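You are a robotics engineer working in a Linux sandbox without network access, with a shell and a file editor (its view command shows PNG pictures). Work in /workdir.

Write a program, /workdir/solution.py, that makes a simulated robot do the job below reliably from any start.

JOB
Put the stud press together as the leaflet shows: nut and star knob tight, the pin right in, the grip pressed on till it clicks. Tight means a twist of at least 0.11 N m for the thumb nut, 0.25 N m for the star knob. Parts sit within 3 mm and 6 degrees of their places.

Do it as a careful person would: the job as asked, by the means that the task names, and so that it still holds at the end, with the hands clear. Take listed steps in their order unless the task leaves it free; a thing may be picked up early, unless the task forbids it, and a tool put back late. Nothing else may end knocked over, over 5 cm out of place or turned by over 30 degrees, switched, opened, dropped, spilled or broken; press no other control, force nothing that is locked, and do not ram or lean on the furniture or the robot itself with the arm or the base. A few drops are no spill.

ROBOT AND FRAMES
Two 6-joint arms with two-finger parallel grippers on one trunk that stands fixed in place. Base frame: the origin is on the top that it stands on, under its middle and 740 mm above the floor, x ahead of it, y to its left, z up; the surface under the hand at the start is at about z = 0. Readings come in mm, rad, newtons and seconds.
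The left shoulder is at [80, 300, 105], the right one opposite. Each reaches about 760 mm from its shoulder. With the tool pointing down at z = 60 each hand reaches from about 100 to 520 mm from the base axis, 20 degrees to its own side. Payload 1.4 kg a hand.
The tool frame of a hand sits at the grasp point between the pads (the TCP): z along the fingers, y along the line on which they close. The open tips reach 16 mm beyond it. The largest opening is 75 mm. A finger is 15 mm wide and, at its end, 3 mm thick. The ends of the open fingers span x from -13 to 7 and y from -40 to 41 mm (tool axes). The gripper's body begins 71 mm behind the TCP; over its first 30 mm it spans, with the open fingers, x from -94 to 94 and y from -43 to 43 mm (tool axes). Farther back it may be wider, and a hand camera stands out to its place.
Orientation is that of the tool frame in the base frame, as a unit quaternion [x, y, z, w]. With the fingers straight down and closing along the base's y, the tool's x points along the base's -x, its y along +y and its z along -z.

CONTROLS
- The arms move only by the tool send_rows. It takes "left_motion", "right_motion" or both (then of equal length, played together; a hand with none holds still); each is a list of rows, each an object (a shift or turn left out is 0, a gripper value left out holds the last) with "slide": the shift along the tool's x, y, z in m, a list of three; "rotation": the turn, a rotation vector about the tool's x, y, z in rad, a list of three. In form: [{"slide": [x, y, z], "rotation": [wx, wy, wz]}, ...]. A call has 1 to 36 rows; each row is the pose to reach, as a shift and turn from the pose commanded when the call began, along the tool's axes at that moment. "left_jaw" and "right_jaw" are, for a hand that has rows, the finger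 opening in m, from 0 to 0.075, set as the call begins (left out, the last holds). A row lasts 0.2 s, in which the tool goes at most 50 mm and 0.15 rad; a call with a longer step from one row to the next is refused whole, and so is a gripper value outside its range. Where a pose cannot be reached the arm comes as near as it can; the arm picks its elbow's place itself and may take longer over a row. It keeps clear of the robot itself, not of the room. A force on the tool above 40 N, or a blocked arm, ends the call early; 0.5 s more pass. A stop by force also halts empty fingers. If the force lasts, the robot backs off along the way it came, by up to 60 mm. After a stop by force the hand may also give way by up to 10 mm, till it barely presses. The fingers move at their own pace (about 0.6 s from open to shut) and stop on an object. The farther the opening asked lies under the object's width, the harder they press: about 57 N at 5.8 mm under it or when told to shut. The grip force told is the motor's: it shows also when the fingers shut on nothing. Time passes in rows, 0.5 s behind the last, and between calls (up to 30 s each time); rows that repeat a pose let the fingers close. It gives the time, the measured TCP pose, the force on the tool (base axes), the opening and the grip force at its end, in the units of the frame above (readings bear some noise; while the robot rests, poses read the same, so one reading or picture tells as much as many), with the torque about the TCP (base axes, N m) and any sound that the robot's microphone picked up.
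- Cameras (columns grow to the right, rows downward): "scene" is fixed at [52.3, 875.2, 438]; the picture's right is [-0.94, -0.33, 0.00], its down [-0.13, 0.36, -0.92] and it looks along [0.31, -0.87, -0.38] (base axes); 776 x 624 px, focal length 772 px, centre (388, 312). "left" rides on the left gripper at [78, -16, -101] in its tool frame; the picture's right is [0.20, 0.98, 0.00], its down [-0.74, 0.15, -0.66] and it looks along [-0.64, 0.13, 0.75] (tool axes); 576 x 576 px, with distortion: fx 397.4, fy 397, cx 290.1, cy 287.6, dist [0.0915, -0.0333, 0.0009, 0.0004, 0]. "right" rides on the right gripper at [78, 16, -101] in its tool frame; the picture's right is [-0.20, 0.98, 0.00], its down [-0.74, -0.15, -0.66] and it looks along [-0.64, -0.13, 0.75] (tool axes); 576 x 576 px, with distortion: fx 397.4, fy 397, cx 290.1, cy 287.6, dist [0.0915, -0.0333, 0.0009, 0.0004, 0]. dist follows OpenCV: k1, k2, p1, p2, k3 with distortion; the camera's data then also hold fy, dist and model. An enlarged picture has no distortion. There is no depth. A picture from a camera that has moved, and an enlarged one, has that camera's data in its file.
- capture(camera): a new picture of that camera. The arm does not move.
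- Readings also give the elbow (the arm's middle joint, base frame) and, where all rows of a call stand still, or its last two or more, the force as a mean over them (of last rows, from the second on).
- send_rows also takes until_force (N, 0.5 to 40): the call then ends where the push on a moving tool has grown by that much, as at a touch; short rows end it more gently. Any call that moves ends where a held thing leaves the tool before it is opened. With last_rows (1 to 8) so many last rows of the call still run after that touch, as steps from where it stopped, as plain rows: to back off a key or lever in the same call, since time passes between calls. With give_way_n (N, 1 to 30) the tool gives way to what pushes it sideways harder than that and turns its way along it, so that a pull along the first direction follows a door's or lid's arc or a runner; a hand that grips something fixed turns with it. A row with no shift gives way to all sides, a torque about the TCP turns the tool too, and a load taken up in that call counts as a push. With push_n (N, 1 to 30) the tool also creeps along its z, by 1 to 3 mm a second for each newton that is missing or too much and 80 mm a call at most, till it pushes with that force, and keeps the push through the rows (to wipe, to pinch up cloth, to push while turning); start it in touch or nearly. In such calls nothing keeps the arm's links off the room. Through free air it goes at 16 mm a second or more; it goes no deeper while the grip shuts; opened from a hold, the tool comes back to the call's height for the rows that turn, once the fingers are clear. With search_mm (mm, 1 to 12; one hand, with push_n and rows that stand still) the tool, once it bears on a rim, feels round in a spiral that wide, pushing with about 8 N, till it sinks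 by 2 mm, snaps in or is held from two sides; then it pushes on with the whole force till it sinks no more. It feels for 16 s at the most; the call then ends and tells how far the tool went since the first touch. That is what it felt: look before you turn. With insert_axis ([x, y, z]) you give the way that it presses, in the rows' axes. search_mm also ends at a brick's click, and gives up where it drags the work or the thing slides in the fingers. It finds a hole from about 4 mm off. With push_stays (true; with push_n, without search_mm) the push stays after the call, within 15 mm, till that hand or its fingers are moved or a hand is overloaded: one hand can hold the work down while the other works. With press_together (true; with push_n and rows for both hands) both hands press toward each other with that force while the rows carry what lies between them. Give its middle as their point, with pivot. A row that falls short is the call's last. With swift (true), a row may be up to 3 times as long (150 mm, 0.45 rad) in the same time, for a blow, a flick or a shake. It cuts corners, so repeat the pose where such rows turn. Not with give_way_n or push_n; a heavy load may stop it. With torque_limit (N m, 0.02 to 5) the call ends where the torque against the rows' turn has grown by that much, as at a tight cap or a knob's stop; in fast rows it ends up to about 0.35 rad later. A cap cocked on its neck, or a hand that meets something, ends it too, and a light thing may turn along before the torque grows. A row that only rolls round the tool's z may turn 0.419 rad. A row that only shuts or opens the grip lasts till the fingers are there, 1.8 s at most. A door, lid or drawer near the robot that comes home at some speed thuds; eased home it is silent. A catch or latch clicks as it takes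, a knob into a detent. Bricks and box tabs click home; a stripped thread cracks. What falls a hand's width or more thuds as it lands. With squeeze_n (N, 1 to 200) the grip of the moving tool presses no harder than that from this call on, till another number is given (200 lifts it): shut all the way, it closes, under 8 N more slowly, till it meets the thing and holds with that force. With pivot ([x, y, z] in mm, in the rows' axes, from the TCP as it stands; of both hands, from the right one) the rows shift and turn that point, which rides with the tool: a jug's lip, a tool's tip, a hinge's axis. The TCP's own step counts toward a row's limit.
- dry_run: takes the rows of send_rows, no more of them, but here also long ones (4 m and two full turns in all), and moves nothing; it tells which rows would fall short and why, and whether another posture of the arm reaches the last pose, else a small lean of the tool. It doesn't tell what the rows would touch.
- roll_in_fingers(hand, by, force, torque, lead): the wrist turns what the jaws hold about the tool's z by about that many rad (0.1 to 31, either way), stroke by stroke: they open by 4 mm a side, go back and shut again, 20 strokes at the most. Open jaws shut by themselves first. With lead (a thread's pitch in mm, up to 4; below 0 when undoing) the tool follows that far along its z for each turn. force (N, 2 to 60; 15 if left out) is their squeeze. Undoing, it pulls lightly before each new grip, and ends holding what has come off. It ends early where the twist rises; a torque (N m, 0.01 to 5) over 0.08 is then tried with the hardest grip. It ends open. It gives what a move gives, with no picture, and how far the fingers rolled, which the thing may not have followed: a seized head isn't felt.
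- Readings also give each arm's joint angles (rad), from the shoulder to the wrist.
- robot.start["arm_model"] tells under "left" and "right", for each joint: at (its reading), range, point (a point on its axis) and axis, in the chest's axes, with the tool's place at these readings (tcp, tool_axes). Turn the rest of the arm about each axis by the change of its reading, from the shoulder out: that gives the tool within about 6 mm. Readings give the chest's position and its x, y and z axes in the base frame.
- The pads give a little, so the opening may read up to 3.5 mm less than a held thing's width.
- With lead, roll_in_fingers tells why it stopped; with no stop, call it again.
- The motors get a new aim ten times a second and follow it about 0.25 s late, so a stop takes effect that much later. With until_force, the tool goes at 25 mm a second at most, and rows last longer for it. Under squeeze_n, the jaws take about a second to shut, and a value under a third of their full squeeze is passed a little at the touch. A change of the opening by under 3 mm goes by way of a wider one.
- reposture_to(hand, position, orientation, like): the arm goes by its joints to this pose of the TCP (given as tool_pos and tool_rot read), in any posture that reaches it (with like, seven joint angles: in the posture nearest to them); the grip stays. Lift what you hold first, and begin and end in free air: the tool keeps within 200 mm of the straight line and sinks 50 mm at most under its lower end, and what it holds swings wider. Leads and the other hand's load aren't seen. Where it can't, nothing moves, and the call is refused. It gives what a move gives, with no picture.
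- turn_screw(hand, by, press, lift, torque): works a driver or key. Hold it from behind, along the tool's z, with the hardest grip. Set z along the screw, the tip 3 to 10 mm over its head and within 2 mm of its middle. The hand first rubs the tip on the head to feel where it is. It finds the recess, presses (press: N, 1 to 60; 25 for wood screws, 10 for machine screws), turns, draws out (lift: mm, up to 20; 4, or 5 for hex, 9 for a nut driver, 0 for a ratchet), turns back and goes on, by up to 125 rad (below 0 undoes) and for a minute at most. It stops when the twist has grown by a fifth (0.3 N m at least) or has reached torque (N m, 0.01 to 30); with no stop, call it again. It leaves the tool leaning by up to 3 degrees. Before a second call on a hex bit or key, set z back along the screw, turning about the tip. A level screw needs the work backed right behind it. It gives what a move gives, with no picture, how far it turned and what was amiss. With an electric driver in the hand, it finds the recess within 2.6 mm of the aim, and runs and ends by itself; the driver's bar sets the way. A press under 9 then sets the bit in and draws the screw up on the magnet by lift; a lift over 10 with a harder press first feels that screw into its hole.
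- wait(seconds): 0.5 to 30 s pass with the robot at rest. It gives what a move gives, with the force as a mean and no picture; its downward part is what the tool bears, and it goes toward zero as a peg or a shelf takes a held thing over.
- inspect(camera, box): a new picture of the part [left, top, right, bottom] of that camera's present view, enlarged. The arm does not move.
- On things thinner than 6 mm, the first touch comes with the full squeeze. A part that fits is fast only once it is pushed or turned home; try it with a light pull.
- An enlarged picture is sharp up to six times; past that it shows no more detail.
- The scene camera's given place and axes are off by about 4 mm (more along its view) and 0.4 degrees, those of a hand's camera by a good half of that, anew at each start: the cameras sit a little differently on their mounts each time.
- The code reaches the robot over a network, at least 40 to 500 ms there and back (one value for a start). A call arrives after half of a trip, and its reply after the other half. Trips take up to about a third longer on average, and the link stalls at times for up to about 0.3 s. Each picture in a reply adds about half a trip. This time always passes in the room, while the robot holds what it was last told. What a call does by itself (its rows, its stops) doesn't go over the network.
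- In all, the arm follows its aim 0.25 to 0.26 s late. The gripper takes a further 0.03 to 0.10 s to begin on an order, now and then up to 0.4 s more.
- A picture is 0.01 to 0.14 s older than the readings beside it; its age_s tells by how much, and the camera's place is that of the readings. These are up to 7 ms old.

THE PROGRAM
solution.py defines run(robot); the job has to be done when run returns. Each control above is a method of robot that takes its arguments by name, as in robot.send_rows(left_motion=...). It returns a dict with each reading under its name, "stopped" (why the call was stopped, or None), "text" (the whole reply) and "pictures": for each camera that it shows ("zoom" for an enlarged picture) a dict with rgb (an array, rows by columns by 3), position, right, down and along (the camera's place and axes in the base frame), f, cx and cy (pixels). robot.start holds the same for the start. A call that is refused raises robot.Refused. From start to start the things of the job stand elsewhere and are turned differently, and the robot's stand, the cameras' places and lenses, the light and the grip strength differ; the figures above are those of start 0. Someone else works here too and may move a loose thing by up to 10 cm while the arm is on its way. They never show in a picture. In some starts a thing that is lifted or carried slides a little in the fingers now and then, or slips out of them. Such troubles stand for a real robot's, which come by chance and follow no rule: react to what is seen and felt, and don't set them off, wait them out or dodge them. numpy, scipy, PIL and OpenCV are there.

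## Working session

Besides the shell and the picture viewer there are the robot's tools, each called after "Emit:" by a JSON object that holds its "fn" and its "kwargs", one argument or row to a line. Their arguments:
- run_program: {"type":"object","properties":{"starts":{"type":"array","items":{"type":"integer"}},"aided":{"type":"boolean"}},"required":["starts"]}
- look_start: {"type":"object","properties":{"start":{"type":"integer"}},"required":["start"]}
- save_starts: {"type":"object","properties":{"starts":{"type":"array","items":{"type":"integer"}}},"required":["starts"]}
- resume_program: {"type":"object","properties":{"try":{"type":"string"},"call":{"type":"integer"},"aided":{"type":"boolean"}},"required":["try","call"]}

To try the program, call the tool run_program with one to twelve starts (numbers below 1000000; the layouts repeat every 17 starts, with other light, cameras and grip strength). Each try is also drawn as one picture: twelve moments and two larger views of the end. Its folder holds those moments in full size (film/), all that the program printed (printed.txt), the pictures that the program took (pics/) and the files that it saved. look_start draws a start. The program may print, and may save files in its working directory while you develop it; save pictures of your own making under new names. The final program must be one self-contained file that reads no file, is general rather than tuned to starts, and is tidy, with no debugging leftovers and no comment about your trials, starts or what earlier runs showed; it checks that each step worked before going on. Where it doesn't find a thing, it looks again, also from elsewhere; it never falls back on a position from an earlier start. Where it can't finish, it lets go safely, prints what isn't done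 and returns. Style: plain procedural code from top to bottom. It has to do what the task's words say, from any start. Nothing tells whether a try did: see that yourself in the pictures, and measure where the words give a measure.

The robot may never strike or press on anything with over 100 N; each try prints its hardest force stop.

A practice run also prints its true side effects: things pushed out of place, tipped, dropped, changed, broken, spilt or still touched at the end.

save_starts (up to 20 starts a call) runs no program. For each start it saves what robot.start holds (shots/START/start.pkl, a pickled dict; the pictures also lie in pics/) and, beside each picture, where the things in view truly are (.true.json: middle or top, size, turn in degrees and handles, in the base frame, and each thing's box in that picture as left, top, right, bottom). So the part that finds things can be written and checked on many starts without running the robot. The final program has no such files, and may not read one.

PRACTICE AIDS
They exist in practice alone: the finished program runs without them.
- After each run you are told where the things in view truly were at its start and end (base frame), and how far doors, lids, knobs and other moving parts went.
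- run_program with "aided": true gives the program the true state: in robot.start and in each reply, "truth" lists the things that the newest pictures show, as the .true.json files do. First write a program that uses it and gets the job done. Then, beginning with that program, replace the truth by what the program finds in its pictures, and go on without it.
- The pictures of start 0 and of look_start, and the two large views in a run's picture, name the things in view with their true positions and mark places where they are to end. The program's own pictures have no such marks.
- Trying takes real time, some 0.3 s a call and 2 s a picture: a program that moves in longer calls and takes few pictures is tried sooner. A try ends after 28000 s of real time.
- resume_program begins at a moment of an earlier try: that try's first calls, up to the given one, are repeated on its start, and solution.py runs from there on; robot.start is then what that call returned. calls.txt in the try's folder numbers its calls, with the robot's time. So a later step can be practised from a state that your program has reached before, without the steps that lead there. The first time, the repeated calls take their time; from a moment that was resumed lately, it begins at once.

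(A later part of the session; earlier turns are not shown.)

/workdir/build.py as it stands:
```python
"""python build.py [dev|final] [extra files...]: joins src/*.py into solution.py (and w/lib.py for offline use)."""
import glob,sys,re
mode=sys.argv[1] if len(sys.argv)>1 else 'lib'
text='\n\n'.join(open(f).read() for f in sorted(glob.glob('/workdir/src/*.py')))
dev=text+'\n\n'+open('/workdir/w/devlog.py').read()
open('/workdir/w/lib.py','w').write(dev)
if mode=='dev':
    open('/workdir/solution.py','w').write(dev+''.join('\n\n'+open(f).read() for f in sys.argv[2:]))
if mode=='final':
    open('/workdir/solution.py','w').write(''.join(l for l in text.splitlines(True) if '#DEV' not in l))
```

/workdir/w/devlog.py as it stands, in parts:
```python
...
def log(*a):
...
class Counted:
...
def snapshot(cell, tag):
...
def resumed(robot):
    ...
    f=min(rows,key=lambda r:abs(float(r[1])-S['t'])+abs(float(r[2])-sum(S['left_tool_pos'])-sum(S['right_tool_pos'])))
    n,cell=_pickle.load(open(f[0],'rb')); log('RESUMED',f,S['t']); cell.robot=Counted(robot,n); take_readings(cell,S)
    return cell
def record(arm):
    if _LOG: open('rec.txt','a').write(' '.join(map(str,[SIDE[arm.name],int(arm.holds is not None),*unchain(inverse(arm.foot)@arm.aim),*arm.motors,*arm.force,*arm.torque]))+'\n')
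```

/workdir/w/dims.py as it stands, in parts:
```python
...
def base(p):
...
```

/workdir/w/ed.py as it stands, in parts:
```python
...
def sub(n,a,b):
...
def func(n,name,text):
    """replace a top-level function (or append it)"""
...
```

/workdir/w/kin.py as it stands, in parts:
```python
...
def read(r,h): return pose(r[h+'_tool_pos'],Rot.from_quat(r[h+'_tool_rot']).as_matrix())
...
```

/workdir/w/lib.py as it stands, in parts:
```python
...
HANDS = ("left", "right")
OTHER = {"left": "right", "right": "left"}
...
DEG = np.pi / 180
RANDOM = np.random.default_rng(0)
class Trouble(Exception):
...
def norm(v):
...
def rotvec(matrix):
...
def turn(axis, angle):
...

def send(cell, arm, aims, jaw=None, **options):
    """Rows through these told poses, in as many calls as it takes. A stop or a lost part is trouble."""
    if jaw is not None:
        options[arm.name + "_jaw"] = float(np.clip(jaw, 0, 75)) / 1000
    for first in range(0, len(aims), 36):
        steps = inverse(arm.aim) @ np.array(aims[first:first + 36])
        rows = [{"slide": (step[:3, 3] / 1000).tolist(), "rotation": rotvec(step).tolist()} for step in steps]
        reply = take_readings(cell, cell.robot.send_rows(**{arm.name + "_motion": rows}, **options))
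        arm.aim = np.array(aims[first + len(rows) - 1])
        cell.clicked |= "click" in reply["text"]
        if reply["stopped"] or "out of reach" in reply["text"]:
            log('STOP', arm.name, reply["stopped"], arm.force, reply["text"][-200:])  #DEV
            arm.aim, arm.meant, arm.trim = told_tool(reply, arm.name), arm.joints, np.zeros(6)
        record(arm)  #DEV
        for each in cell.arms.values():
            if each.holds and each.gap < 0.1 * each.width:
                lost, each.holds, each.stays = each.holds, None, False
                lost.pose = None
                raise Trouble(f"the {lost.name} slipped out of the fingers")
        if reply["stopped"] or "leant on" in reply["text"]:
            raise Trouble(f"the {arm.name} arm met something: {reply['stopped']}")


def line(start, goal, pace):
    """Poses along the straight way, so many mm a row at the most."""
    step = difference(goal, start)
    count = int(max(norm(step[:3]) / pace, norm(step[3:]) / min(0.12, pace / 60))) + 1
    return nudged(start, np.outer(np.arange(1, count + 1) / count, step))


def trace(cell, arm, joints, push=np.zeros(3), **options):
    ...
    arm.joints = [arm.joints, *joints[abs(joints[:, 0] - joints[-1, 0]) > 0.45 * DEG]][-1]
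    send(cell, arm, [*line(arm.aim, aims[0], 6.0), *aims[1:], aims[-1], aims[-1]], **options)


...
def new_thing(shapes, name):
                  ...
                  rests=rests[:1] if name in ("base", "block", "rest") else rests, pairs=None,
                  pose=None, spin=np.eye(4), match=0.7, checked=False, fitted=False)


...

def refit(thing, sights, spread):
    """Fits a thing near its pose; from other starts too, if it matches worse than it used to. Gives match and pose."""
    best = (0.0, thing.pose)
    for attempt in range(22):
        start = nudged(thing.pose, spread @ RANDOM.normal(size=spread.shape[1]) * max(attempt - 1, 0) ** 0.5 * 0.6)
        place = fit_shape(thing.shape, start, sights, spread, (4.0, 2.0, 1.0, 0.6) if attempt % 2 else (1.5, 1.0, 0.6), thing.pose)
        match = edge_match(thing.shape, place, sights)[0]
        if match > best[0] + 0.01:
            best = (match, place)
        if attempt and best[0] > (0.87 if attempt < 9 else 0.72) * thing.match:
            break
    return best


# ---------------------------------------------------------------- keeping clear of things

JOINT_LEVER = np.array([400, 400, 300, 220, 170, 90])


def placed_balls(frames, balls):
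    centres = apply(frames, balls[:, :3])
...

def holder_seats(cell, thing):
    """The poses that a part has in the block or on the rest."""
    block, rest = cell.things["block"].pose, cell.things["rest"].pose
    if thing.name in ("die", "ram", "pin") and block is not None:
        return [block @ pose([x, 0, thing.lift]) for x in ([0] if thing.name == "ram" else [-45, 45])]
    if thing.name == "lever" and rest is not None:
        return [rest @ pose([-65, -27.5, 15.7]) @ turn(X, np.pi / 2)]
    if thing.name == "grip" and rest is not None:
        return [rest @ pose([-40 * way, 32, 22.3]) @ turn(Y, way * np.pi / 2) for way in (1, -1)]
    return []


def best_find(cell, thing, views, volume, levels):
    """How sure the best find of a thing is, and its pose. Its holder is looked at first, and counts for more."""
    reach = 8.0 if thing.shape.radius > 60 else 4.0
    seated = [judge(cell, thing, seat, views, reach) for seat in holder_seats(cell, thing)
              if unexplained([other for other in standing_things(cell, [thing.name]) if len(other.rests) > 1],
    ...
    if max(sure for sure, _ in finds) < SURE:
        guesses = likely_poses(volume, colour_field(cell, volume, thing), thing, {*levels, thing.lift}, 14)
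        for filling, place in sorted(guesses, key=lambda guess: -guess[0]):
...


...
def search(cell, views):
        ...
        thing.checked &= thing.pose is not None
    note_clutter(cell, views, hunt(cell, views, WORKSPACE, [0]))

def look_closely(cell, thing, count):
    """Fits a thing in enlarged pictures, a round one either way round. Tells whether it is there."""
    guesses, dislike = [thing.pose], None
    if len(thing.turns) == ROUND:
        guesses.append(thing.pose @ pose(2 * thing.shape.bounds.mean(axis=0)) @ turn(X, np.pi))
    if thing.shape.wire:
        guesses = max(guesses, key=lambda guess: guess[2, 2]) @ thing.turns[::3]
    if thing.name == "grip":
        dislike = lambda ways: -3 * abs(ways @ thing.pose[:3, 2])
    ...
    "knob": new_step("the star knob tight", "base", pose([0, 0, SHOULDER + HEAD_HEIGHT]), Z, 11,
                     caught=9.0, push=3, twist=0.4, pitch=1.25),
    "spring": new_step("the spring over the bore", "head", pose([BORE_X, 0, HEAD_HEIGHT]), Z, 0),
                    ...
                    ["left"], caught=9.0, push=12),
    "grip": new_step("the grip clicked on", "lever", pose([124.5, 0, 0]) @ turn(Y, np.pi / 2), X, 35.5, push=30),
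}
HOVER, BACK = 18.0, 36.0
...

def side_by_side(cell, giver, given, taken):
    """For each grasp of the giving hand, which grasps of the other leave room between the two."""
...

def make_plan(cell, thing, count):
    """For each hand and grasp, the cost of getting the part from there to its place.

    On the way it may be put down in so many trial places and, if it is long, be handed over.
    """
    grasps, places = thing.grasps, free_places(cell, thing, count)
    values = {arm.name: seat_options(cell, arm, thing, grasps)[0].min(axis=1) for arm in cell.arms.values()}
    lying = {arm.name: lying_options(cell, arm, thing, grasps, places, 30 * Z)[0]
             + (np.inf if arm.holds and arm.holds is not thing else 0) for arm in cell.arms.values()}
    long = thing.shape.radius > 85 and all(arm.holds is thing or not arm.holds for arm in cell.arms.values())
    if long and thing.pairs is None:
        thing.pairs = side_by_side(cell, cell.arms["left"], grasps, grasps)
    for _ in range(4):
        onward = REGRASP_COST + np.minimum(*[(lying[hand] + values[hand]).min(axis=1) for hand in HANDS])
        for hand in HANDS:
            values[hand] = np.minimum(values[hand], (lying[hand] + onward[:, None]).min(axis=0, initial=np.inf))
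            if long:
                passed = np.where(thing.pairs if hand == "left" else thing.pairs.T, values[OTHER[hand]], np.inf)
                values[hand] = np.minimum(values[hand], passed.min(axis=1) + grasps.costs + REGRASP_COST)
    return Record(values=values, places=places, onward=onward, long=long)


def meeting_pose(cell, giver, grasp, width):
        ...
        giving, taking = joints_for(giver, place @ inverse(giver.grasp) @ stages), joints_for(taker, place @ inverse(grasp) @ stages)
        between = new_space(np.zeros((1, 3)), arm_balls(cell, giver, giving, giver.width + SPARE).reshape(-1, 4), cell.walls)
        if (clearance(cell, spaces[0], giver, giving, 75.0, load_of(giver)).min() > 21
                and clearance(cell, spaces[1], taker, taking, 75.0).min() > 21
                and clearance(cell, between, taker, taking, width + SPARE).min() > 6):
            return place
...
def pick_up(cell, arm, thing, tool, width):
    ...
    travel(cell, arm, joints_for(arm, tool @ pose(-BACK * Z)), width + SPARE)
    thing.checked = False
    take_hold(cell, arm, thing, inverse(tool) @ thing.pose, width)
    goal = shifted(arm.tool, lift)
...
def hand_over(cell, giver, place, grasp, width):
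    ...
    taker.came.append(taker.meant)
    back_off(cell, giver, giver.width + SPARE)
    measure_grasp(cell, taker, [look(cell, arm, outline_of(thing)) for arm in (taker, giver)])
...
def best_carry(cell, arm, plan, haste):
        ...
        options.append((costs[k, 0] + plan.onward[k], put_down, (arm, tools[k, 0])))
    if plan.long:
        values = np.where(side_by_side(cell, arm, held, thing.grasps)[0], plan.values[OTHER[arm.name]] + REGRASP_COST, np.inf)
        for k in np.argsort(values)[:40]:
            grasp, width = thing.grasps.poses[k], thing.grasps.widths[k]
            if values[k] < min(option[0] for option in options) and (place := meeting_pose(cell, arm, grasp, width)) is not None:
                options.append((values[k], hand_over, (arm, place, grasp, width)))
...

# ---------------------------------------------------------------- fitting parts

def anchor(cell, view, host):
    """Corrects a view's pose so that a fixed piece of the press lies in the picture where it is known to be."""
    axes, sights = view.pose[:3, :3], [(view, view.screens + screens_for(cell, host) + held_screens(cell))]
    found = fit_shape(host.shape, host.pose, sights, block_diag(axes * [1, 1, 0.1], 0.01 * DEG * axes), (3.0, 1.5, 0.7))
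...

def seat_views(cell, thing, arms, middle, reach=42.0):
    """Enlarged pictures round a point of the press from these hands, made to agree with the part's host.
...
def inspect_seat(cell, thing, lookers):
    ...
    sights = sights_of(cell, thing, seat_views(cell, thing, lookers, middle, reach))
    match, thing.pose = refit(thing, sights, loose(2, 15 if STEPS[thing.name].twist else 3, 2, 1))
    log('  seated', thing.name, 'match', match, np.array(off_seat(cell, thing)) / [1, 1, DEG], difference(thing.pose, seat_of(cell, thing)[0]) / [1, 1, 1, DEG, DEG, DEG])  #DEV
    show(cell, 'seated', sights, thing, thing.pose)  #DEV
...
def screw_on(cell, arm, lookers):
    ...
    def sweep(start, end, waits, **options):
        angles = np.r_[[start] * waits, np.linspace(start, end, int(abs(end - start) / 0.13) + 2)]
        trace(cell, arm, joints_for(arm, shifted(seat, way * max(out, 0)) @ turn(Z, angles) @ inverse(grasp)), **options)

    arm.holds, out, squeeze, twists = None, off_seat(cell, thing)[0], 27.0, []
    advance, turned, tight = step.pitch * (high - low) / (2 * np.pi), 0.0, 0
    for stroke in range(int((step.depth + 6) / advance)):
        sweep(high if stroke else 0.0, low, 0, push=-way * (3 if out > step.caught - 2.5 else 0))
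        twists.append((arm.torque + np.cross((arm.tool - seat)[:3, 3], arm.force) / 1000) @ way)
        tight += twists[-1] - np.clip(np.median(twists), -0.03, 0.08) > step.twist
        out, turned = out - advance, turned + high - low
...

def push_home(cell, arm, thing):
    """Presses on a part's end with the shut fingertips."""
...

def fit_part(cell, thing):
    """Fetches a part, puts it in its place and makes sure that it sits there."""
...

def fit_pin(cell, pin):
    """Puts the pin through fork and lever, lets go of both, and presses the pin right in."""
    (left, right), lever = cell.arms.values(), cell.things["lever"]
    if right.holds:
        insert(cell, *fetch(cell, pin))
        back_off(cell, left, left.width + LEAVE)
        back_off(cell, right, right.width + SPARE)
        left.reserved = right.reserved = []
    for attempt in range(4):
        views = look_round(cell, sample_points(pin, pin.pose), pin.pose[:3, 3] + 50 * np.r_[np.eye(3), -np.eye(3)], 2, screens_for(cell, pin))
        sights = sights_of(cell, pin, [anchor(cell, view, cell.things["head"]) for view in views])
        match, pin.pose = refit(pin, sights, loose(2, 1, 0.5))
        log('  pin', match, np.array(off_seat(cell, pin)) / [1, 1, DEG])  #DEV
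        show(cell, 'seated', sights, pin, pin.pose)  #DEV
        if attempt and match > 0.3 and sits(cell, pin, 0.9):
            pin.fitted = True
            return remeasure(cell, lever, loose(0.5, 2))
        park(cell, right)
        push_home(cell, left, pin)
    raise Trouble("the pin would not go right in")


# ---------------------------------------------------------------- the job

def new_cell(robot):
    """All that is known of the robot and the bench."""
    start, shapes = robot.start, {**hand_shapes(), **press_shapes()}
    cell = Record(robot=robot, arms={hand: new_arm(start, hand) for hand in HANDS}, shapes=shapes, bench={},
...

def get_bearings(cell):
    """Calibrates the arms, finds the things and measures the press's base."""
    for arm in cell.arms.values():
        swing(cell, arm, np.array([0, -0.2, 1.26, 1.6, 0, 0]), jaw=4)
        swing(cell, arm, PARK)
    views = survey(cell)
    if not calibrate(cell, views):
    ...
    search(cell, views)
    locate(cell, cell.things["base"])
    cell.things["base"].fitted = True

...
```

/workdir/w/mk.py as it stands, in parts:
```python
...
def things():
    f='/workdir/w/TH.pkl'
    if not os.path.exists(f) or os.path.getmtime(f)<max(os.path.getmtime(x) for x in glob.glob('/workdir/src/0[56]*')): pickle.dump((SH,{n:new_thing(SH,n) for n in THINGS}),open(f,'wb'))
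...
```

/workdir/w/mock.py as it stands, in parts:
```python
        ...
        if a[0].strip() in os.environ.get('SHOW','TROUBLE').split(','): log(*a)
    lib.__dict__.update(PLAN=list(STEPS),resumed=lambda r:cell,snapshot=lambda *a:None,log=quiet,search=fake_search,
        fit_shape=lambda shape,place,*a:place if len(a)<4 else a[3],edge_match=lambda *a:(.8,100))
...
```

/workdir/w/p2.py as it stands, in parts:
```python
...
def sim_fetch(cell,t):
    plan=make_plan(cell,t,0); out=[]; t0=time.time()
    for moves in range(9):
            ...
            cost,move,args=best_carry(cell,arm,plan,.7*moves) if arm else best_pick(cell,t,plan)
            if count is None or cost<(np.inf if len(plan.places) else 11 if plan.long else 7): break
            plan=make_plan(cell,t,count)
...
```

```bash
cd /workdir && cat > /tmp/e2.py <<'EOF'
import sys; sys.path.insert(0,'/workdir/w')
from ed import *
func(3,'send','''
def send(cell, arm, aims, jaw=None, **options):
    """Rows through these told poses, in as many calls as it takes. Tells whether a torque limit ended them.

    Any other stop is trouble, and so is a lost part.
    """
    if jaw is not None:
        options[arm.name + "_jaw"] = float(np.clip(jaw, 0, 75)) / 1000
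    for first in range(0, len(aims), 36):
        steps = inverse(arm.aim) @ np.array(aims[first:first + 36])
        rows = [{"slide": (step[:3, 3] / 1000).tolist(), "rotation": rotvec(step).tolist()} for step in steps]
        reply = take_readings(cell, cell.robot.send_rows(**{arm.name + "_motion": rows}, **options))
        arm.aim = np.array(aims[first + len(rows) - 1])
        cell.clicked |= "click" in reply["text"]
        if reply["stopped"] or "out of reach" in reply["text"]:
            log('STOP', arm.name, reply["stopped"], arm.force, reply["text"][-200:] if not reply["stopped"] else '')  #DEV
            arm.aim, arm.meant = told_tool(reply, arm.name), arm.joints
        record(arm)  #DEV
        for each in cell.arms.values():
            if each.holds and each.gap < 0.1 * each.width:
                lost, each.holds, each.stays = each.holds, None, False
                lost.pose, lost.fitted = None, False
                raise Trouble(f"the {lost.name} slipped out of the fingers")
        if reply["stopped"] and "torque_limit" in options and norm(arm.force) < 20:
            return "left the tool" not in reply["stopped"]
        if reply["stopped"] or "leant on" in reply["text"]:
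            arm.trim = np.zeros(6)
            raise Trouble(f"the {arm.name} arm met something: {reply['stopped']}")
    return False
''')
sub(3,'    send(cell, arm, [*line(arm.aim','    return send(cell, arm, [*line(arm.aim')
sub(13,'        trace(cell, arm, joints_for(arm, shifted(seat, way * max(out, 0))','        return trace(cell, arm, joints_for(arm, shifted(seat, way * max(out, 0))')
sub(13,'''        sweep(high if stroke else 0.0, low, 0, push=-way * (3 if out > step.caught - 2.5 else 0))
''','''        stopped = sweep(high if stroke else 0.0, low, 0, push=-way * 3 * (out > step.caught - 2.5), torque_limit=1.2 * step.twist)
''')
sub(13,'tight += twists[-1] -','tight += stopped or twists[-1] -')
sub(11,'twist=0.4, pitch','twist=0.35, pitch')

# guesses
func(7,'refit','''
def refit(thing, sights, spread):
    """Fits a thing near its pose; from other starts too, if it matches worse than it used to. Gives match and pose."""
    best = (0.0, thing.pose)
    for attempt in range(22):
        start = nudged(thing.pose, spread @ RANDOM.normal(size=spread.shape[1]) * max(attempt - 1, 0) ** 0.5 * 0.6)
        place = fit_shape(thing.shape, start, sights, spread, (4.0, 2.0, 1.0, 0.6) if attempt % 2 else (1.5, 1.0, 0.6), thing.pose)
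        match = edge_match(thing.shape, place, sights)[0]
        if match > best[0] + 0.01:
            best = (match, place)
        if attempt and best[0] > (0.87 if attempt < 9 else 0.72) * thing.match:
            break
    return best


def spun(thing, place):
    """The poses to try for a thing whose turn about its own axis shows but is not known."""
    angles = np.arange(8) * 45 if thing.shape.wire else np.arange(4) * 18 if thing.name == "knob" else np.zeros(1)
    return list(place @ turn(Z, angles * DEG))
''')
sub(10,'''    guesses, dislike = [thing.pose], None
    if len(thing.turns) == ROUND:
        guesses.append(thing.pose @ pose(2 * thing.shape.bounds.mean(axis=0)) @ turn(X, np.pi))
    if thing.shape.wire:
        guesses = max(guesses, key=lambda guess: guess[2, 2]) @ thing.turns[::3]
''','''    guesses, dislike = spun(thing, thing.pose), None
    flipped = thing.pose @ pose(2 * thing.shape.bounds.mean(axis=0)) @ turn(X, np.pi)
    if thing.shape.wire and flipped[2, 2] > 0:
        guesses = spun(thing, flipped)
    elif len(guesses) == 1 and len(thing.turns) == ROUND:
        guesses.append(flipped)
''')
sub(13,'''    match, thing.pose = refit(thing, sights, loose(2, 15 if STEPS[thing.name].twist else 3, 2, 1))
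''','''    thing.pose = max(spun(thing, thing.pose), key=lambda guess: edge_match(
        thing.shape, fit_shape(thing.shape, guess, sights, loose(1, 8, 1, 0.5)), sights))
    match, thing.pose = refit(thing, sights, loose(2, 3 if len(thing.turns) == 1 else 12, 2, 1))
''')

# finding
func(9,'holder_seats','''
def holder_seats(cell, thing):
    """The poses that a part has in the block or on the rest or, once it has been handled, on the press."""
    block, rest, seats = cell.things["block"].pose, cell.things["rest"].pose, []
    if thing.name in ("die", "ram", "pin") and block is not None:
        seats = [block @ pose([x, 0, thing.lift]) for x in ([0] if thing.name == "ram" else [-45, 45])]
    if thing.name == "lever" and rest is not None:
        seats = [rest @ pose([-65, -27.5, 15.7]) @ turn(X, np.pi / 2)]
    if thing.name == "grip" and rest is not None:
        seats = [rest @ pose([-40 * way, 32, 22.3]) @ turn(Y, way * np.pi / 2) for way in (1, -1)]
    if thing.handled and cell.things[STEPS[thing.name].host].fitted:
        seat, way = seat_of(cell, thing)
        for out in np.arange(0, min(STEPS[thing.name].depth, 33) + 1, 4.0):
            seats += spun(thing, shifted(seat, way * out))
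    return seats
''')
sub(6,'checked=False, fitted=False)','checked=False, handled=False, fitted=False, failures=0)')
sub(12,'    thing.checked = False\n','    thing.checked, thing.handled = False, True\n')
func(9,'hunt','''
def hunt(cell, views):
    """Looks in the views for the things whose places are not known; sure finds first.

    A part that has been handled may also have fallen onto something.
    """
    volume = colour_volume(cell, views, WORKSPACE)
    for least in (SURE, 0.5):
        for thing in cell.things.values():
            for levels in ({0, thing.lift}, {12, BED, 36, SHOULDER + HEAD_HEIGHT})[:1 + thing.handled]:
                if thing.pose is None:
                    sure, place = best_find(cell, thing, views, volume, levels)
                    thing.pose = place if sure > (least if len(thing.rests) > 1 else 0.5) else None
    return volume
''')
sub(9,'thing, {*levels, thing.lift}, 14)','thing, levels, 14)')
sub(10,'hunt(cell, views, WORKSPACE, [0])','hunt(cell, views)')

# handing over
func(11,'side_by_side','''
def side_by_side(cell, giver, thing, given):
    """The cost of passing a part from each of the given grasps to each grasp of the other hand, and the latter turned best."""
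    def balls(arm, grasps, gaps):
        return np.concatenate([placed_balls(frames, shape.balls[::2]) for shape, frames in hand_pieces(cell, arm, inverse(grasps), gaps)], axis=-2)

    taken = thing.grasps.poses[:, None] @ thing.turns[::6 if len(thing.turns) == ROUND else 1]
    theirs, room = balls(cell.arms[OTHER[giver.name]], taken, thing.grasps.widths[:, None] + LEAVE), []
    for own in balls(giver, given.poses, given.widths + 0.5 * LEAVE):
        away, nearest = cKDTree(own[:, :3]).query(theirs[..., :3], distance_upper_bound=70)
        room.append((away - np.r_[own[:, 3], 0][nearest] - theirs[..., 3]).min(axis=-1))
    costs = np.interp(np.max(room, axis=2), [3, 6, 13], [4, 2, 0], left=np.inf)
    return costs + REGRASP_COST, taken[np.arange(len(taken)), np.argmax(room[0], axis=1)]
''')
func(11,'make_plan','''
def make_plan(cell, thing, count):
    """For each hand and grasp, the cost of getting the part from there to its place.

    On the way it may be put down in so many trial places and, if it is long or these are many, be handed over.
    """
    grasps, places = thing.grasps, free_places(cell, thing, count)
    values = {arm.name: seat_options(cell, arm, thing, grasps)[0].min(axis=1) for arm in cell.arms.values()}
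    lying = {arm.name: lying_options(cell, arm, thing, grasps, places, 30 * Z)[0]
             + (np.inf if arm.holds and arm.holds is not thing else 0) for arm in cell.arms.values()}
    passing = (thing.shape.radius > 85 or count > 50) and all(arm.holds is thing or not arm.holds for arm in cell.arms.values())
    if passing and thing.pairs is None:
        thing.pairs = side_by_side(cell, cell.arms["left"], thing, grasps)[0]
    for _ in range(4):
        onward = REGRASP_COST + np.minimum(*[(lying[hand] + values[hand]).min(axis=1) for hand in HANDS])
        for hand in HANDS:
            values[hand] = np.minimum(values[hand], (lying[hand] + onward[:, None]).min(axis=0, initial=np.inf))
            if passing:
                passed = (thing.pairs if hand == "left" else thing.pairs.T) + values[OTHER[hand]]
                values[hand] = np.minimum(values[hand], passed.min(axis=1) + grasps.costs)
    return Record(values=values, places=places, onward=onward, passing=passing)
''')
sub(11,'giver.width + SPARE).reshape','giver.width + LEAVE).reshape')
sub(11,'taking, width + SPARE).min() > 6)','taking, width + LEAVE).min() > 1.5)')
sub(12,'''    if plan.long:
        values = np.where(side_by_side(cell, arm, held, thing.grasps)[0], plan.values[OTHER[arm.name]] + REGRASP_COST, np.inf)
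        for k in np.argsort(values)[:40]:
            grasp, width = thing.grasps.poses[k], thing.grasps.widths[k]
''','''    if plan.passing:
        costs, grasps = side_by_side(cell, arm, thing, held)
        values = costs[0] + plan.values[OTHER[arm.name]]
        for k in np.argsort(values)[:40]:
            grasp, width = grasps[k], thing.grasps.widths[k]
''')
sub(12,'(np.inf if len(plan.places) else 11 if plan.long else 7)','(np.inf if len(plan.places) > 24 else 16 if len(plan.places) else 11 if plan.passing else 7)')
sub(12,'back_off(cell, giver, giver.width + SPARE)','back_off(cell, giver, giver.width + LEAVE)')

# assembling
func(13,'fit_part','''
def take_in_place(cell, thing):
    """Takes hold of a part that is already on its thread. Gives the arm."""
    out, way = off_seat(cell, thing)[0], seat_of(cell, thing)[1]
    arm, costs, tools = min(((arm, *seat_options(cell, arm, thing, thing.grasps)) for arm in cell.arms.values()),
                            key=lambda option: option[1].min())
    grasp, spin = np.unravel_index(costs.argmin(), costs.shape)
    arm.grasp, arm.width = thing.grasps.poses[grasp], thing.grasps.widths[grasp]
    thing.spin = thing.spin @ inverse(seat_of(cell, thing)[0]) @ tools[grasp, spin] @ arm.grasp
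    tool = shifted(tools[grasp, spin], way * max(out, 0))
    park(cell, cell.arms[OTHER[arm.name]])
    travel(cell, arm, joints_for(arm, tool @ pose(-BACK * Z)), stroke_gap(thing))
    settle(cell, arm, tool @ pose(-BACK * Z), 1.5)
    settle(cell, arm, tool, 1.0, 3)
    jaws(cell, arm, 0, GENTLE)
    arm.holds, thing.pose = thing, arm.tool @ arm.grasp
    return arm


def in_place(cell, thing, within=None):
    """Whether a part that no hand holds is already on the press, as after it has slipped into its place."""
    if holder_of(cell, thing):
        return False
    locate(cell, thing)
    return sits(cell, thing, within)


def leave_in_place(cell, arm, thing, lookers):
    back_off(cell, arm, max(arm.gap, arm.width + LEAVE))
    if not (inspect_seat(cell, thing, lookers) and sits(cell, thing)):
        raise Trouble(f"the {thing.name} does not sit right")


def fit_part(cell, thing):
    """Fetches a part, puts it in its place and makes sure that it sits there."""
    if not in_place(cell, thing):
        arm, tool = fetch(cell, thing)
        snapshot(cell, 'held ' + thing.name)  #DEV
        leave_in_place(cell, arm, thing, insert(cell, arm, tool))
    thing.fitted = True


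def fit_threaded(cell, thing):
    """Fetches the nut or the knob, sets it on its stud and screws it tight."""
    if in_place(cell, thing, STEPS[thing.name].depth + 2):
        arm = take_in_place(cell, thing)
        lookers = post_watcher(cell, arm, thing)
    else:
        arm, tool = fetch(cell, thing)
        snapshot(cell, 'held ' + thing.name)  #DEV
        lookers = insert(cell, arm, tool)
    screw_on(cell, arm, lookers)
    leave_in_place(cell, arm, thing, lookers)
    if thing.name == "knob":
        remeasure(cell, cell.things["head"], loose(1, 2, 0.2, 0.1))
    thing.fitted = True
''')
sub(13,'off_seat(cell, thing)[0], 27.0, []','off_seat(cell, thing)[0], GENTLE, []')
sub(13,'''# ---------------------------------------------------------------- fitting parts
''','''# ---------------------------------------------------------------- fitting parts

GENTLE = 27.0

''')
sub(14,'''def get_bearings(cell):
    """Calibrates the arms, finds the things and measures the press's base."""
    for arm in cell.arms.values():
        swing(cell, arm, np.array([0, -0.2, 1.26, 1.6, 0, 0]), jaw=4)
        swing(cell, arm, PARK)
    views''','''def unfold(cell):
    """Lifts the hands from where they start."""
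    for arm in cell.arms.values():
        swing(cell, arm, np.array([0, -0.2, 1.26, 1.6, 0, 0]), jaw=4)
        swing(cell, arm, PARK)


def get_bearings(cell, base):
    """Calibrates the arms, finds the things and measures the press's base."""
    views''')
sub(14,'''    locate(cell, cell.things["base"])
    cell.things["base"].fitted = True''','''    locate(cell, base)
    base.fitted = True''')
func(14,'run','''
def clear_up(cell, empty_hands):
    """Gets the arms back into free air after trouble and, if need be, puts down what they hold."""
    take_readings(cell, cell.robot.wait(seconds=0.5))
    pin = cell.things["pin"]
    for arm in cell.arms.values():
        if empty_hands and arm.stays:
            if pin.pose is not None and not holder_of(cell, pin) and sits(cell, pin, 20):
                back_off(cell, arm, arm.width + SPARE)
            else:
                arm.stays = arm.holds.fitted = False
        retreat(cell, arm)
    for arm in cell.arms.values():
        if empty_hands and arm.holds:
            set_aside(cell, arm)


def attempt(cell, action, *arguments, tries=1):
    """Tells whether an action went through without trouble in so many tries."""
    for _ in range(tries):
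        try:
            action(cell, *arguments)
            return True
        except (Trouble, cell.robot.Refused) as trouble:
            print("Trouble:", trouble)
            log('TROUBLE', trouble)  #DEV
    return False


def run(robot):
    cell = resumed(robot)  #DEV
    if not cell:  #DEV
        cell = new_cell(Counted(robot))  #DEV
        attempt(cell, unfold, tries=2)  #DEV
    #FINAL cell = new_cell(robot)
    #FINAL attempt(cell, unfold, tries=2)
    actions = {"base": get_bearings, "nut": fit_threaded, "knob": fit_threaded, "lever": fit_lever, "pin": fit_pin}
    order = [cell.things[name] for name in ("base", *STEPS)]
    while (thing := next((thing for thing in order if not thing.fitted), None)) and thing.failures < PATIENCE:
        if thing.name not in PLAN: break  #DEV
        snapshot(cell, 'before ' + thing.name)  #DEV
        if not attempt(cell, actions.get(thing.name, fit_part), thing):
            thing.failures += 1
            attempt(cell, clear_up, thing.failures % 2 == 0, tries=3)
    attempt(cell, clear_up, True, tries=3)
    for arm in cell.arms.values():
        attempt(cell, park, arm, tries=3)
    missing = [STEPS[name].title for name in STEPS if not cell.things[name].fitted]
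    print("Not done: " + ", ".join(missing) + "." if missing else "The press is put together.")
''')
sub(14,'''the job

def new_cell''','''the job

PATIENCE = 7


def new_cell''')
EOF
python3 /tmp/e2.py
cat > w/plan.py <<'EOF'
PLAN=['base',*STEPS]
PATIENCE=2
EOF
python3 - <<'EOF'
s=open('/workdir/build.py').read()
s=s.replace("''.join(l for l in text.splitlines(True) if '#DEV' not in l)","''.join(l.replace('#FINAL ','') for l in text.splitlines(True) if '#DEV' not in l)")
open('/workdir/build.py','w').write(s)
s=open('/workdir/w/devlog.py').read()
s=s.replace("take_readings(cell,S)\n","take_readings(cell,S)\n    for t in cell.things.values():\n        t.__dict__.setdefault('handled',False); t.failures=0\n")
open('/workdir/w/devlog.py','w').write(s)
s=open('/workdir/w/mock.py').read()
s=s.replace("PLAN=list(STEPS)","PLAN=['base',*STEPS]")
open('/workdir/w/mock.py','w').write(s)
EOF
cat w/mk.py w/p2.py
```

```text
"""rebuild cell{s}.pkl from the latest survey of a start with the present code"""
from off import *
import copy
def things():
    f='/workdir/w/TH.pkl'
    if not os.path.exists(f) or os.path.getmtime(f)<max(os.path.getmtime(x) for x in glob.glob('/workdir/src/0[56]*')): pickle.dump((SH,{n:new_thing(SH,n) for n in THINGS}),open(f,'wb'))
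    return pickle.load(open(f,'rb'))
def fresh(cell):
    sh,th=things(); cell.shapes=sh
    for n,t in th.items():
        o=getattr(cell,'things',{}).get(n)
        if o is not None: t.pose,t.fitted,t.checked=o.pose,getattr(o,'fitted',False),getattr(o,'checked',False)
    cell.things=th
    for k,v in dict(clutter=np.zeros((1,3)),walls=np.array([(0,-1,0,-500.)]),clicked=False).items():
        if not hasattr(cell,k): setattr(cell,k,v)
    for a in cell.arms.values():
        for k,v in dict(meant=a.joints,trim=np.zeros(6),run_up=None,holds=None,grasp=None,width=0.,stays=False,booked=[],reserved=[],came=[PARK]).items():
            if not hasattr(a,k): setattr(a,k,v)
        if a.holds: a.holds=th[a.holds.name]
    return cell
def surveyed(s):
    cell,views,_,_=load(s); fresh(cell)
    for t in cell.things.values(): t.pose=None
    if '006_' in sorted(glob.glob(f'/workdir/runs/*_start{s}/survey.pkl'))[-1]: calibrate(cell,views)
    for v in views:
        arm=cell.arms[v.camera]; v.screens=hand_pieces(cell,arm,true_chain(arm,v.joints)[0],v.gap)[:3]; v.colours=None; v.shades=None
    for a in cell.arms.values(): a.joints=a.motors=a.meant=PARK.copy(); a.tool=true_chain(a,PARK)[0]
    return cell,views
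def getcell(s): return fresh(pickle.load(open(f'/workdir/w/cell{s}.pkl','rb')))
if __name__=='__main__':
    for s in map(int,sys.argv[1:]):
        cell,views=surveyed(s); search(cell,views)
        print('LAYOUT',s,'missing',[n for n,t in cell.things.items() if t.pose is None],cell.walls[:,3],len(cell.clutter))
        pickle.dump(cell,open(f'cell{s}.pkl','wb'))
import os; os.environ['OPENBLAS_NUM_THREADS']='1'
from mk import *
import lib
def sim_fetch(cell,t):
    plan=make_plan(cell,t,0); out=[]; t0=time.time()
    for moves in range(9):
        arm=holder_of(cell,t)
        for count in (24,90,None):
            cost,move,args=best_carry(cell,arm,plan,.7*moves) if arm else best_pick(cell,t,plan)
            if count is None or cost<(np.inf if len(plan.places) else 11 if plan.long else 7): break
            plan=make_plan(cell,t,count)
        a=args[0]; out.append(f'{a.name[0]}:{move and move.__name__} {cost:.1f}')
        if not np.isfinite(cost): break
        if move is None:
            out.append(f'w{a.width:.0f} z{args[1][:3,2].round(1)} x{args[1][:3,0].round(1)} at{apply(inverse(a.grasp),8*Z).round()}')
            st=STEPS[t.name]; t.spin=inverse(cell.things[st.host].pose@st.seat)@args[1]@a.grasp
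            if st.twist: out.append(np.array(stroke_ends(cell,a,t))/DEG)
            break
        if move is pick_up: a.holds,a.grasp,a.width=t,inverse(args[2])@t.pose,args[3]; a.gap=a.width
        if move is put_down: t.pose=args[1]@a.grasp; a.holds=None
        if move is hand_over: b=cell.arms[OTHER[a.name]]; a.holds=None; b.holds,b.grasp,b.width=t,args[2],args[3]; b.gap=b.width
    print(' ',t.name,*out,len(plan.places),f'{time.time()-t0:.0f}s'); return args
for s in map(int,sys.argv[2:]):
    cell=getcell(s); print('layout',s,cell.things['base'].pose[:2,3]); left,right=cell.arms.values()
    for n in STEPS:
        t=cell.things[n]
        if n=='spring' and t.pose[2,2]<0: t.pose=t.pose@pose([0,0,26])@turn(X,np.pi)
        if n in sys.argv[1] or sys.argv[1]=='all':
            if n=='lever': reserve_room(cell)
            args=sim_fetch(cell,t)
            if n=='lever' and right.holds: right.reserved=[joints_for(right,args[1])]
        t.pose=seat_of(cell,t)[0]
        if n!='lever':
            for a in cell.arms.values(): a.holds=None; a.stays=False; a.reserved=[]
```

```bash
cd /workdir && cat > /tmp/e3.py <<'EOF'
import sys; sys.path.insert(0,'/workdir/w')
from ed import *
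func(13,'push_home','''
def push_home(cell, thing):
    """Presses on a part's end with the shut fingertips."""
    way, out = seat_of(cell, thing)[1], off_seat(cell, thing)[0]
    axes = Rotation.random(4000, RANDOM).as_matrix()
    axes = axes[axes[:, :, 2] @ way < -0.4]
    tools = pose(apply(seat_of(cell, thing)[0], Z * thing.shape.corners[:, 2].max()), axes) @ pose([-1.5, 0, -16])
    costs = [handling_costs(cell, arm, surroundings(cell, arm, [thing.name], alone=True), tools, 0.0, (out + HOVER) * way)
             + 3 * angle_between(axes[:, :, 2], -way) for arm in cell.arms.values()]
    if not np.isfinite(np.min(costs)):
        raise Trouble(f"the {thing.name} cannot be reached")
    side, k = divmod(np.argmin(costs), len(tools))
    arm, tool = cell.arms[HANDS[side]], tools[k]
    park(cell, cell.arms[OTHER[arm.name]])
    travel(cell, arm, joints_for(arm, shifted(tool, (out + HOVER) * way)), 1.0)
    settle(cell, arm, shifted(tool, (out + 7) * way), 1.0)
    slide(cell, arm, shifted(tool, (out - 2) * way), 2.0)
    for push in (0.5, 1.0):
        slide(cell, arm, tool, 2.0, push=-way * push * STEPS[thing.name].push)
        log('   push', difference(arm.tool, tool)[:3], arm.force)  #DEV
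    slide(cell, arm, shifted(tool, (out + HOVER) * way))


def press_in(cell, thing, within):
    """Presses a part that is on its way in till it is seen to be right in and, if it is the grip, has clicked."""
    for attempt in range(4):
        middle, host = outline_of(thing).mean(axis=0), cell.things[STEPS[thing.name].host]
        outline = np.r_[middle + 50 * np.eye(3), middle - 50 * np.eye(3), outline_of(host)[:8 * (host.name == "lever")]]
        views = look_round(cell, sample_points(thing, thing.pose), outline, 2, screens_for(cell, thing))
        sights = sights_of(cell, thing, agree_with(cell, views, host))
        match, thing.pose = refit(thing, sights, loose(2, 1, 1))
        log('  pressed', match, np.array(off_seat(cell, thing)) / [1, 1, DEG], cell.clicked)  #DEV
        show(cell, 'seated', sights, thing, thing.pose)  #DEV
        if match < 0.3:
            raise Trouble(f"the {thing.name} is not where it was put")
        if sits(cell, thing, within) and (cell.clicked if thing.name == "grip" else attempt):
            return
        push_home(cell, thing)
        thing.pose = seat_of(cell, thing)[0]
    raise Trouble(f"the {thing.name} would not go right in")
''')
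func(13,'seat_views','''
def agree_with(cell, views, host):
    """Makes views agree with a part's host. The lever has play in its fork, so it is measured anew instead."""
    if host.name != "lever":
        return [anchor(cell, view, host) for view in views]
    sights = [(view, screens + held_screens(cell)) for view, screens in sights_of(cell, host, views)]
    match, place = refit(host, sights, loose(0.3, 1.2, 0.2, 0.5))
    log('   lever', match, difference(place, host.pose) / [1, 1, 1, DEG, DEG, DEG])  #DEV
    if match > 0.25:
        host.pose = place
    return views


def seat_views(cell, thing, arms, middle, reach=42.0):
    """Enlarged pictures round a point of the press from these hands, made to agree with the part's host."""
    host = cell.things[STEPS[thing.name].host]
    reach *= 2 if host.name == "lever" else 1
    return agree_with(cell, [look(cell, arm, middle + reach * np.r_[np.eye(3), -np.eye(3)]) for arm in arms], host)
''')
func(13,'fit_pin','''
def fit_pin(cell, pin):
    """Puts the pin through fork and lever, lets go of both, and presses the pin right in."""
    left, right = cell.arms.values()
    if right.holds and not in_place(cell, pin, 12.0):
        insert(cell, *fetch(cell, pin))
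        back_off(cell, left, left.width + LEAVE)
    if right.holds:
        back_off(cell, right, right.width + SPARE)
    left.reserved = right.reserved = []
    snapshot(cell, 'pin in')  #DEV
    press_in(cell, pin, 1.2)
    remeasure(cell, cell.things["lever"], loose(0.5, 2))
    pin.fitted = True


def fit_grip(cell, grip):
    """Slides the grip onto the lever and presses it on till it clicks."""
    if not in_place(cell, grip, 25.0):
        arm, tool = fetch(cell, grip)
        snapshot(cell, 'held grip')  #DEV
        cell.clicked = False
        insert(cell, arm, tool)
        back_off(cell, arm, arm.width + LEAVE)
    press_in(cell, grip, 2.5)
    grip.fitted = True
''')
sub(11,'X, 35.5, push=30),','X, 35.5,\n                     caught=15.0, push=30),')
EOF
python3 /tmp/e3.py; python3 build.py dev w/plan.py; cd w; sed -i 's/cost<(np.inf if len(plan.places) else 11 if plan.long else 7)/cost<(np.inf if len(plan.places)>24 else 16 if len(plan.places) else 11 if plan.passing else 7)/' p2.py
(timeout 500 python3 mock.py 0 2>&1 | tail -8) & (sleep 20; timeout 500 python3 mock.py 3 0.02 1 2>&1 | tail -22); wait
```

```text
The press is put together.
LAYOUT 0 unfitted [] calls 334 pics 135 t 1042 cpu 101
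MOCK slip in ['send', 'trace', 'slide', 'pick_up', 'fetch', 'fit_part']
Trouble: the spring slipped out of the fingers
[58] TROUBLE the spring slipped out of the fingers
MOCK slip in ['send', 'trace', 'slide', 'feed_in', 'insert', 'fit_part']
Trouble: the ram slipped out of the fingers
[72] TROUBLE the ram slipped out of the fingers
The press is put together.
LAYOUT 3 unfitted [] calls 481 pics 223 t 1573 cpu 118
```

Emit:
{"fn": "resume_program", "kwargs": {
  "try": "011_start0",
  "call": 466
}}

```text
start 0: the program ran to its end; ended at 2238 s after 353 calls; force stops 0; side effects: press lever is still touched; press pin is still touched; picture: runs/013_start0/film.png
truly, at the start (base frame, mm): lower die middle [425.0, 359.0, 37.0], turned -81.0 degrees; edge guide middle [337.0, 425.0, 10.0], turned -94.0 degrees; press head middle [447.0, -68.0, 48.0], turned -49.0 degrees; return spring middle [338.0, 317.0, 13.0], turned -55.0 degrees; press ram middle [432.0, 314.0, 58.0], turned -81.0 degrees; press lever middle [257.0, -181.0, 16.0], turned 9.0 degrees; pivot pin middle [469.0, 104.0, 22.0], turned -27.0 degrees; thumb nut middle [336.0, 230.0, 12.0], turned 84.0 degrees; star knob middle [219.0, 165.0, 13.0], turned 68.0 degrees; lever grip middle [312.0, -162.0, 23.0], turned 9.0 degrees; parts block middle [432.0, 314.0, 18.0], turned -81.0 degrees; lever rest middle [283.0, -167.0, 9.0], turned -81.0 degrees; press leaflet middle [630.0, 71.0, 133.0], turned -91.0 degrees
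truly, at the end (base frame, mm): lower die middle [350.0, 52.0, 25.0], turned 155.0 degrees; edge guide middle [350.0, 94.0, 34.0], turned -92.0 degrees; press head middle [350.0, 98.0, 153.0], turned -90.0 degrees; return spring middle [349.0, 53.0, 158.0], turned 60.0 degrees; press ram middle [349.0, 52.0, 125.0], turned -37.0 degrees; press lever middle [241.0, -301.0, 207.0], turned -159.0 degrees; pivot pin middle [238.0, 300.0, 198.0], turned 75.0 degrees; thumb nut middle [350.0, 97.0, 40.0], turned -56.0 degrees; star knob middle [349.0, 141.0, 157.0], turned 129.0 degrees; lever grip middle [312.0, -162.0, 23.0], turned 9.0 degrees; lever rest middle [283.0, -167.0, 9.0], turned -81.0 degrees; parts block middle [432.0, 313.0, 18.0], turned -81.0 degrees
Trouble: something is in the right hand's way
Trouble: something is in the right hand's way
Trouble: there is no place to put the pin down
Trouble: there is no place to put the pin down
Trouble: there is no place to put the pin down
Trouble: there is no place to put the pin down
Trouble: there is no place to put the pin down
Trouble: there is no place to put the pin down
Not done: the lever in its fork, the pin right in, the grip clicked on.
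```

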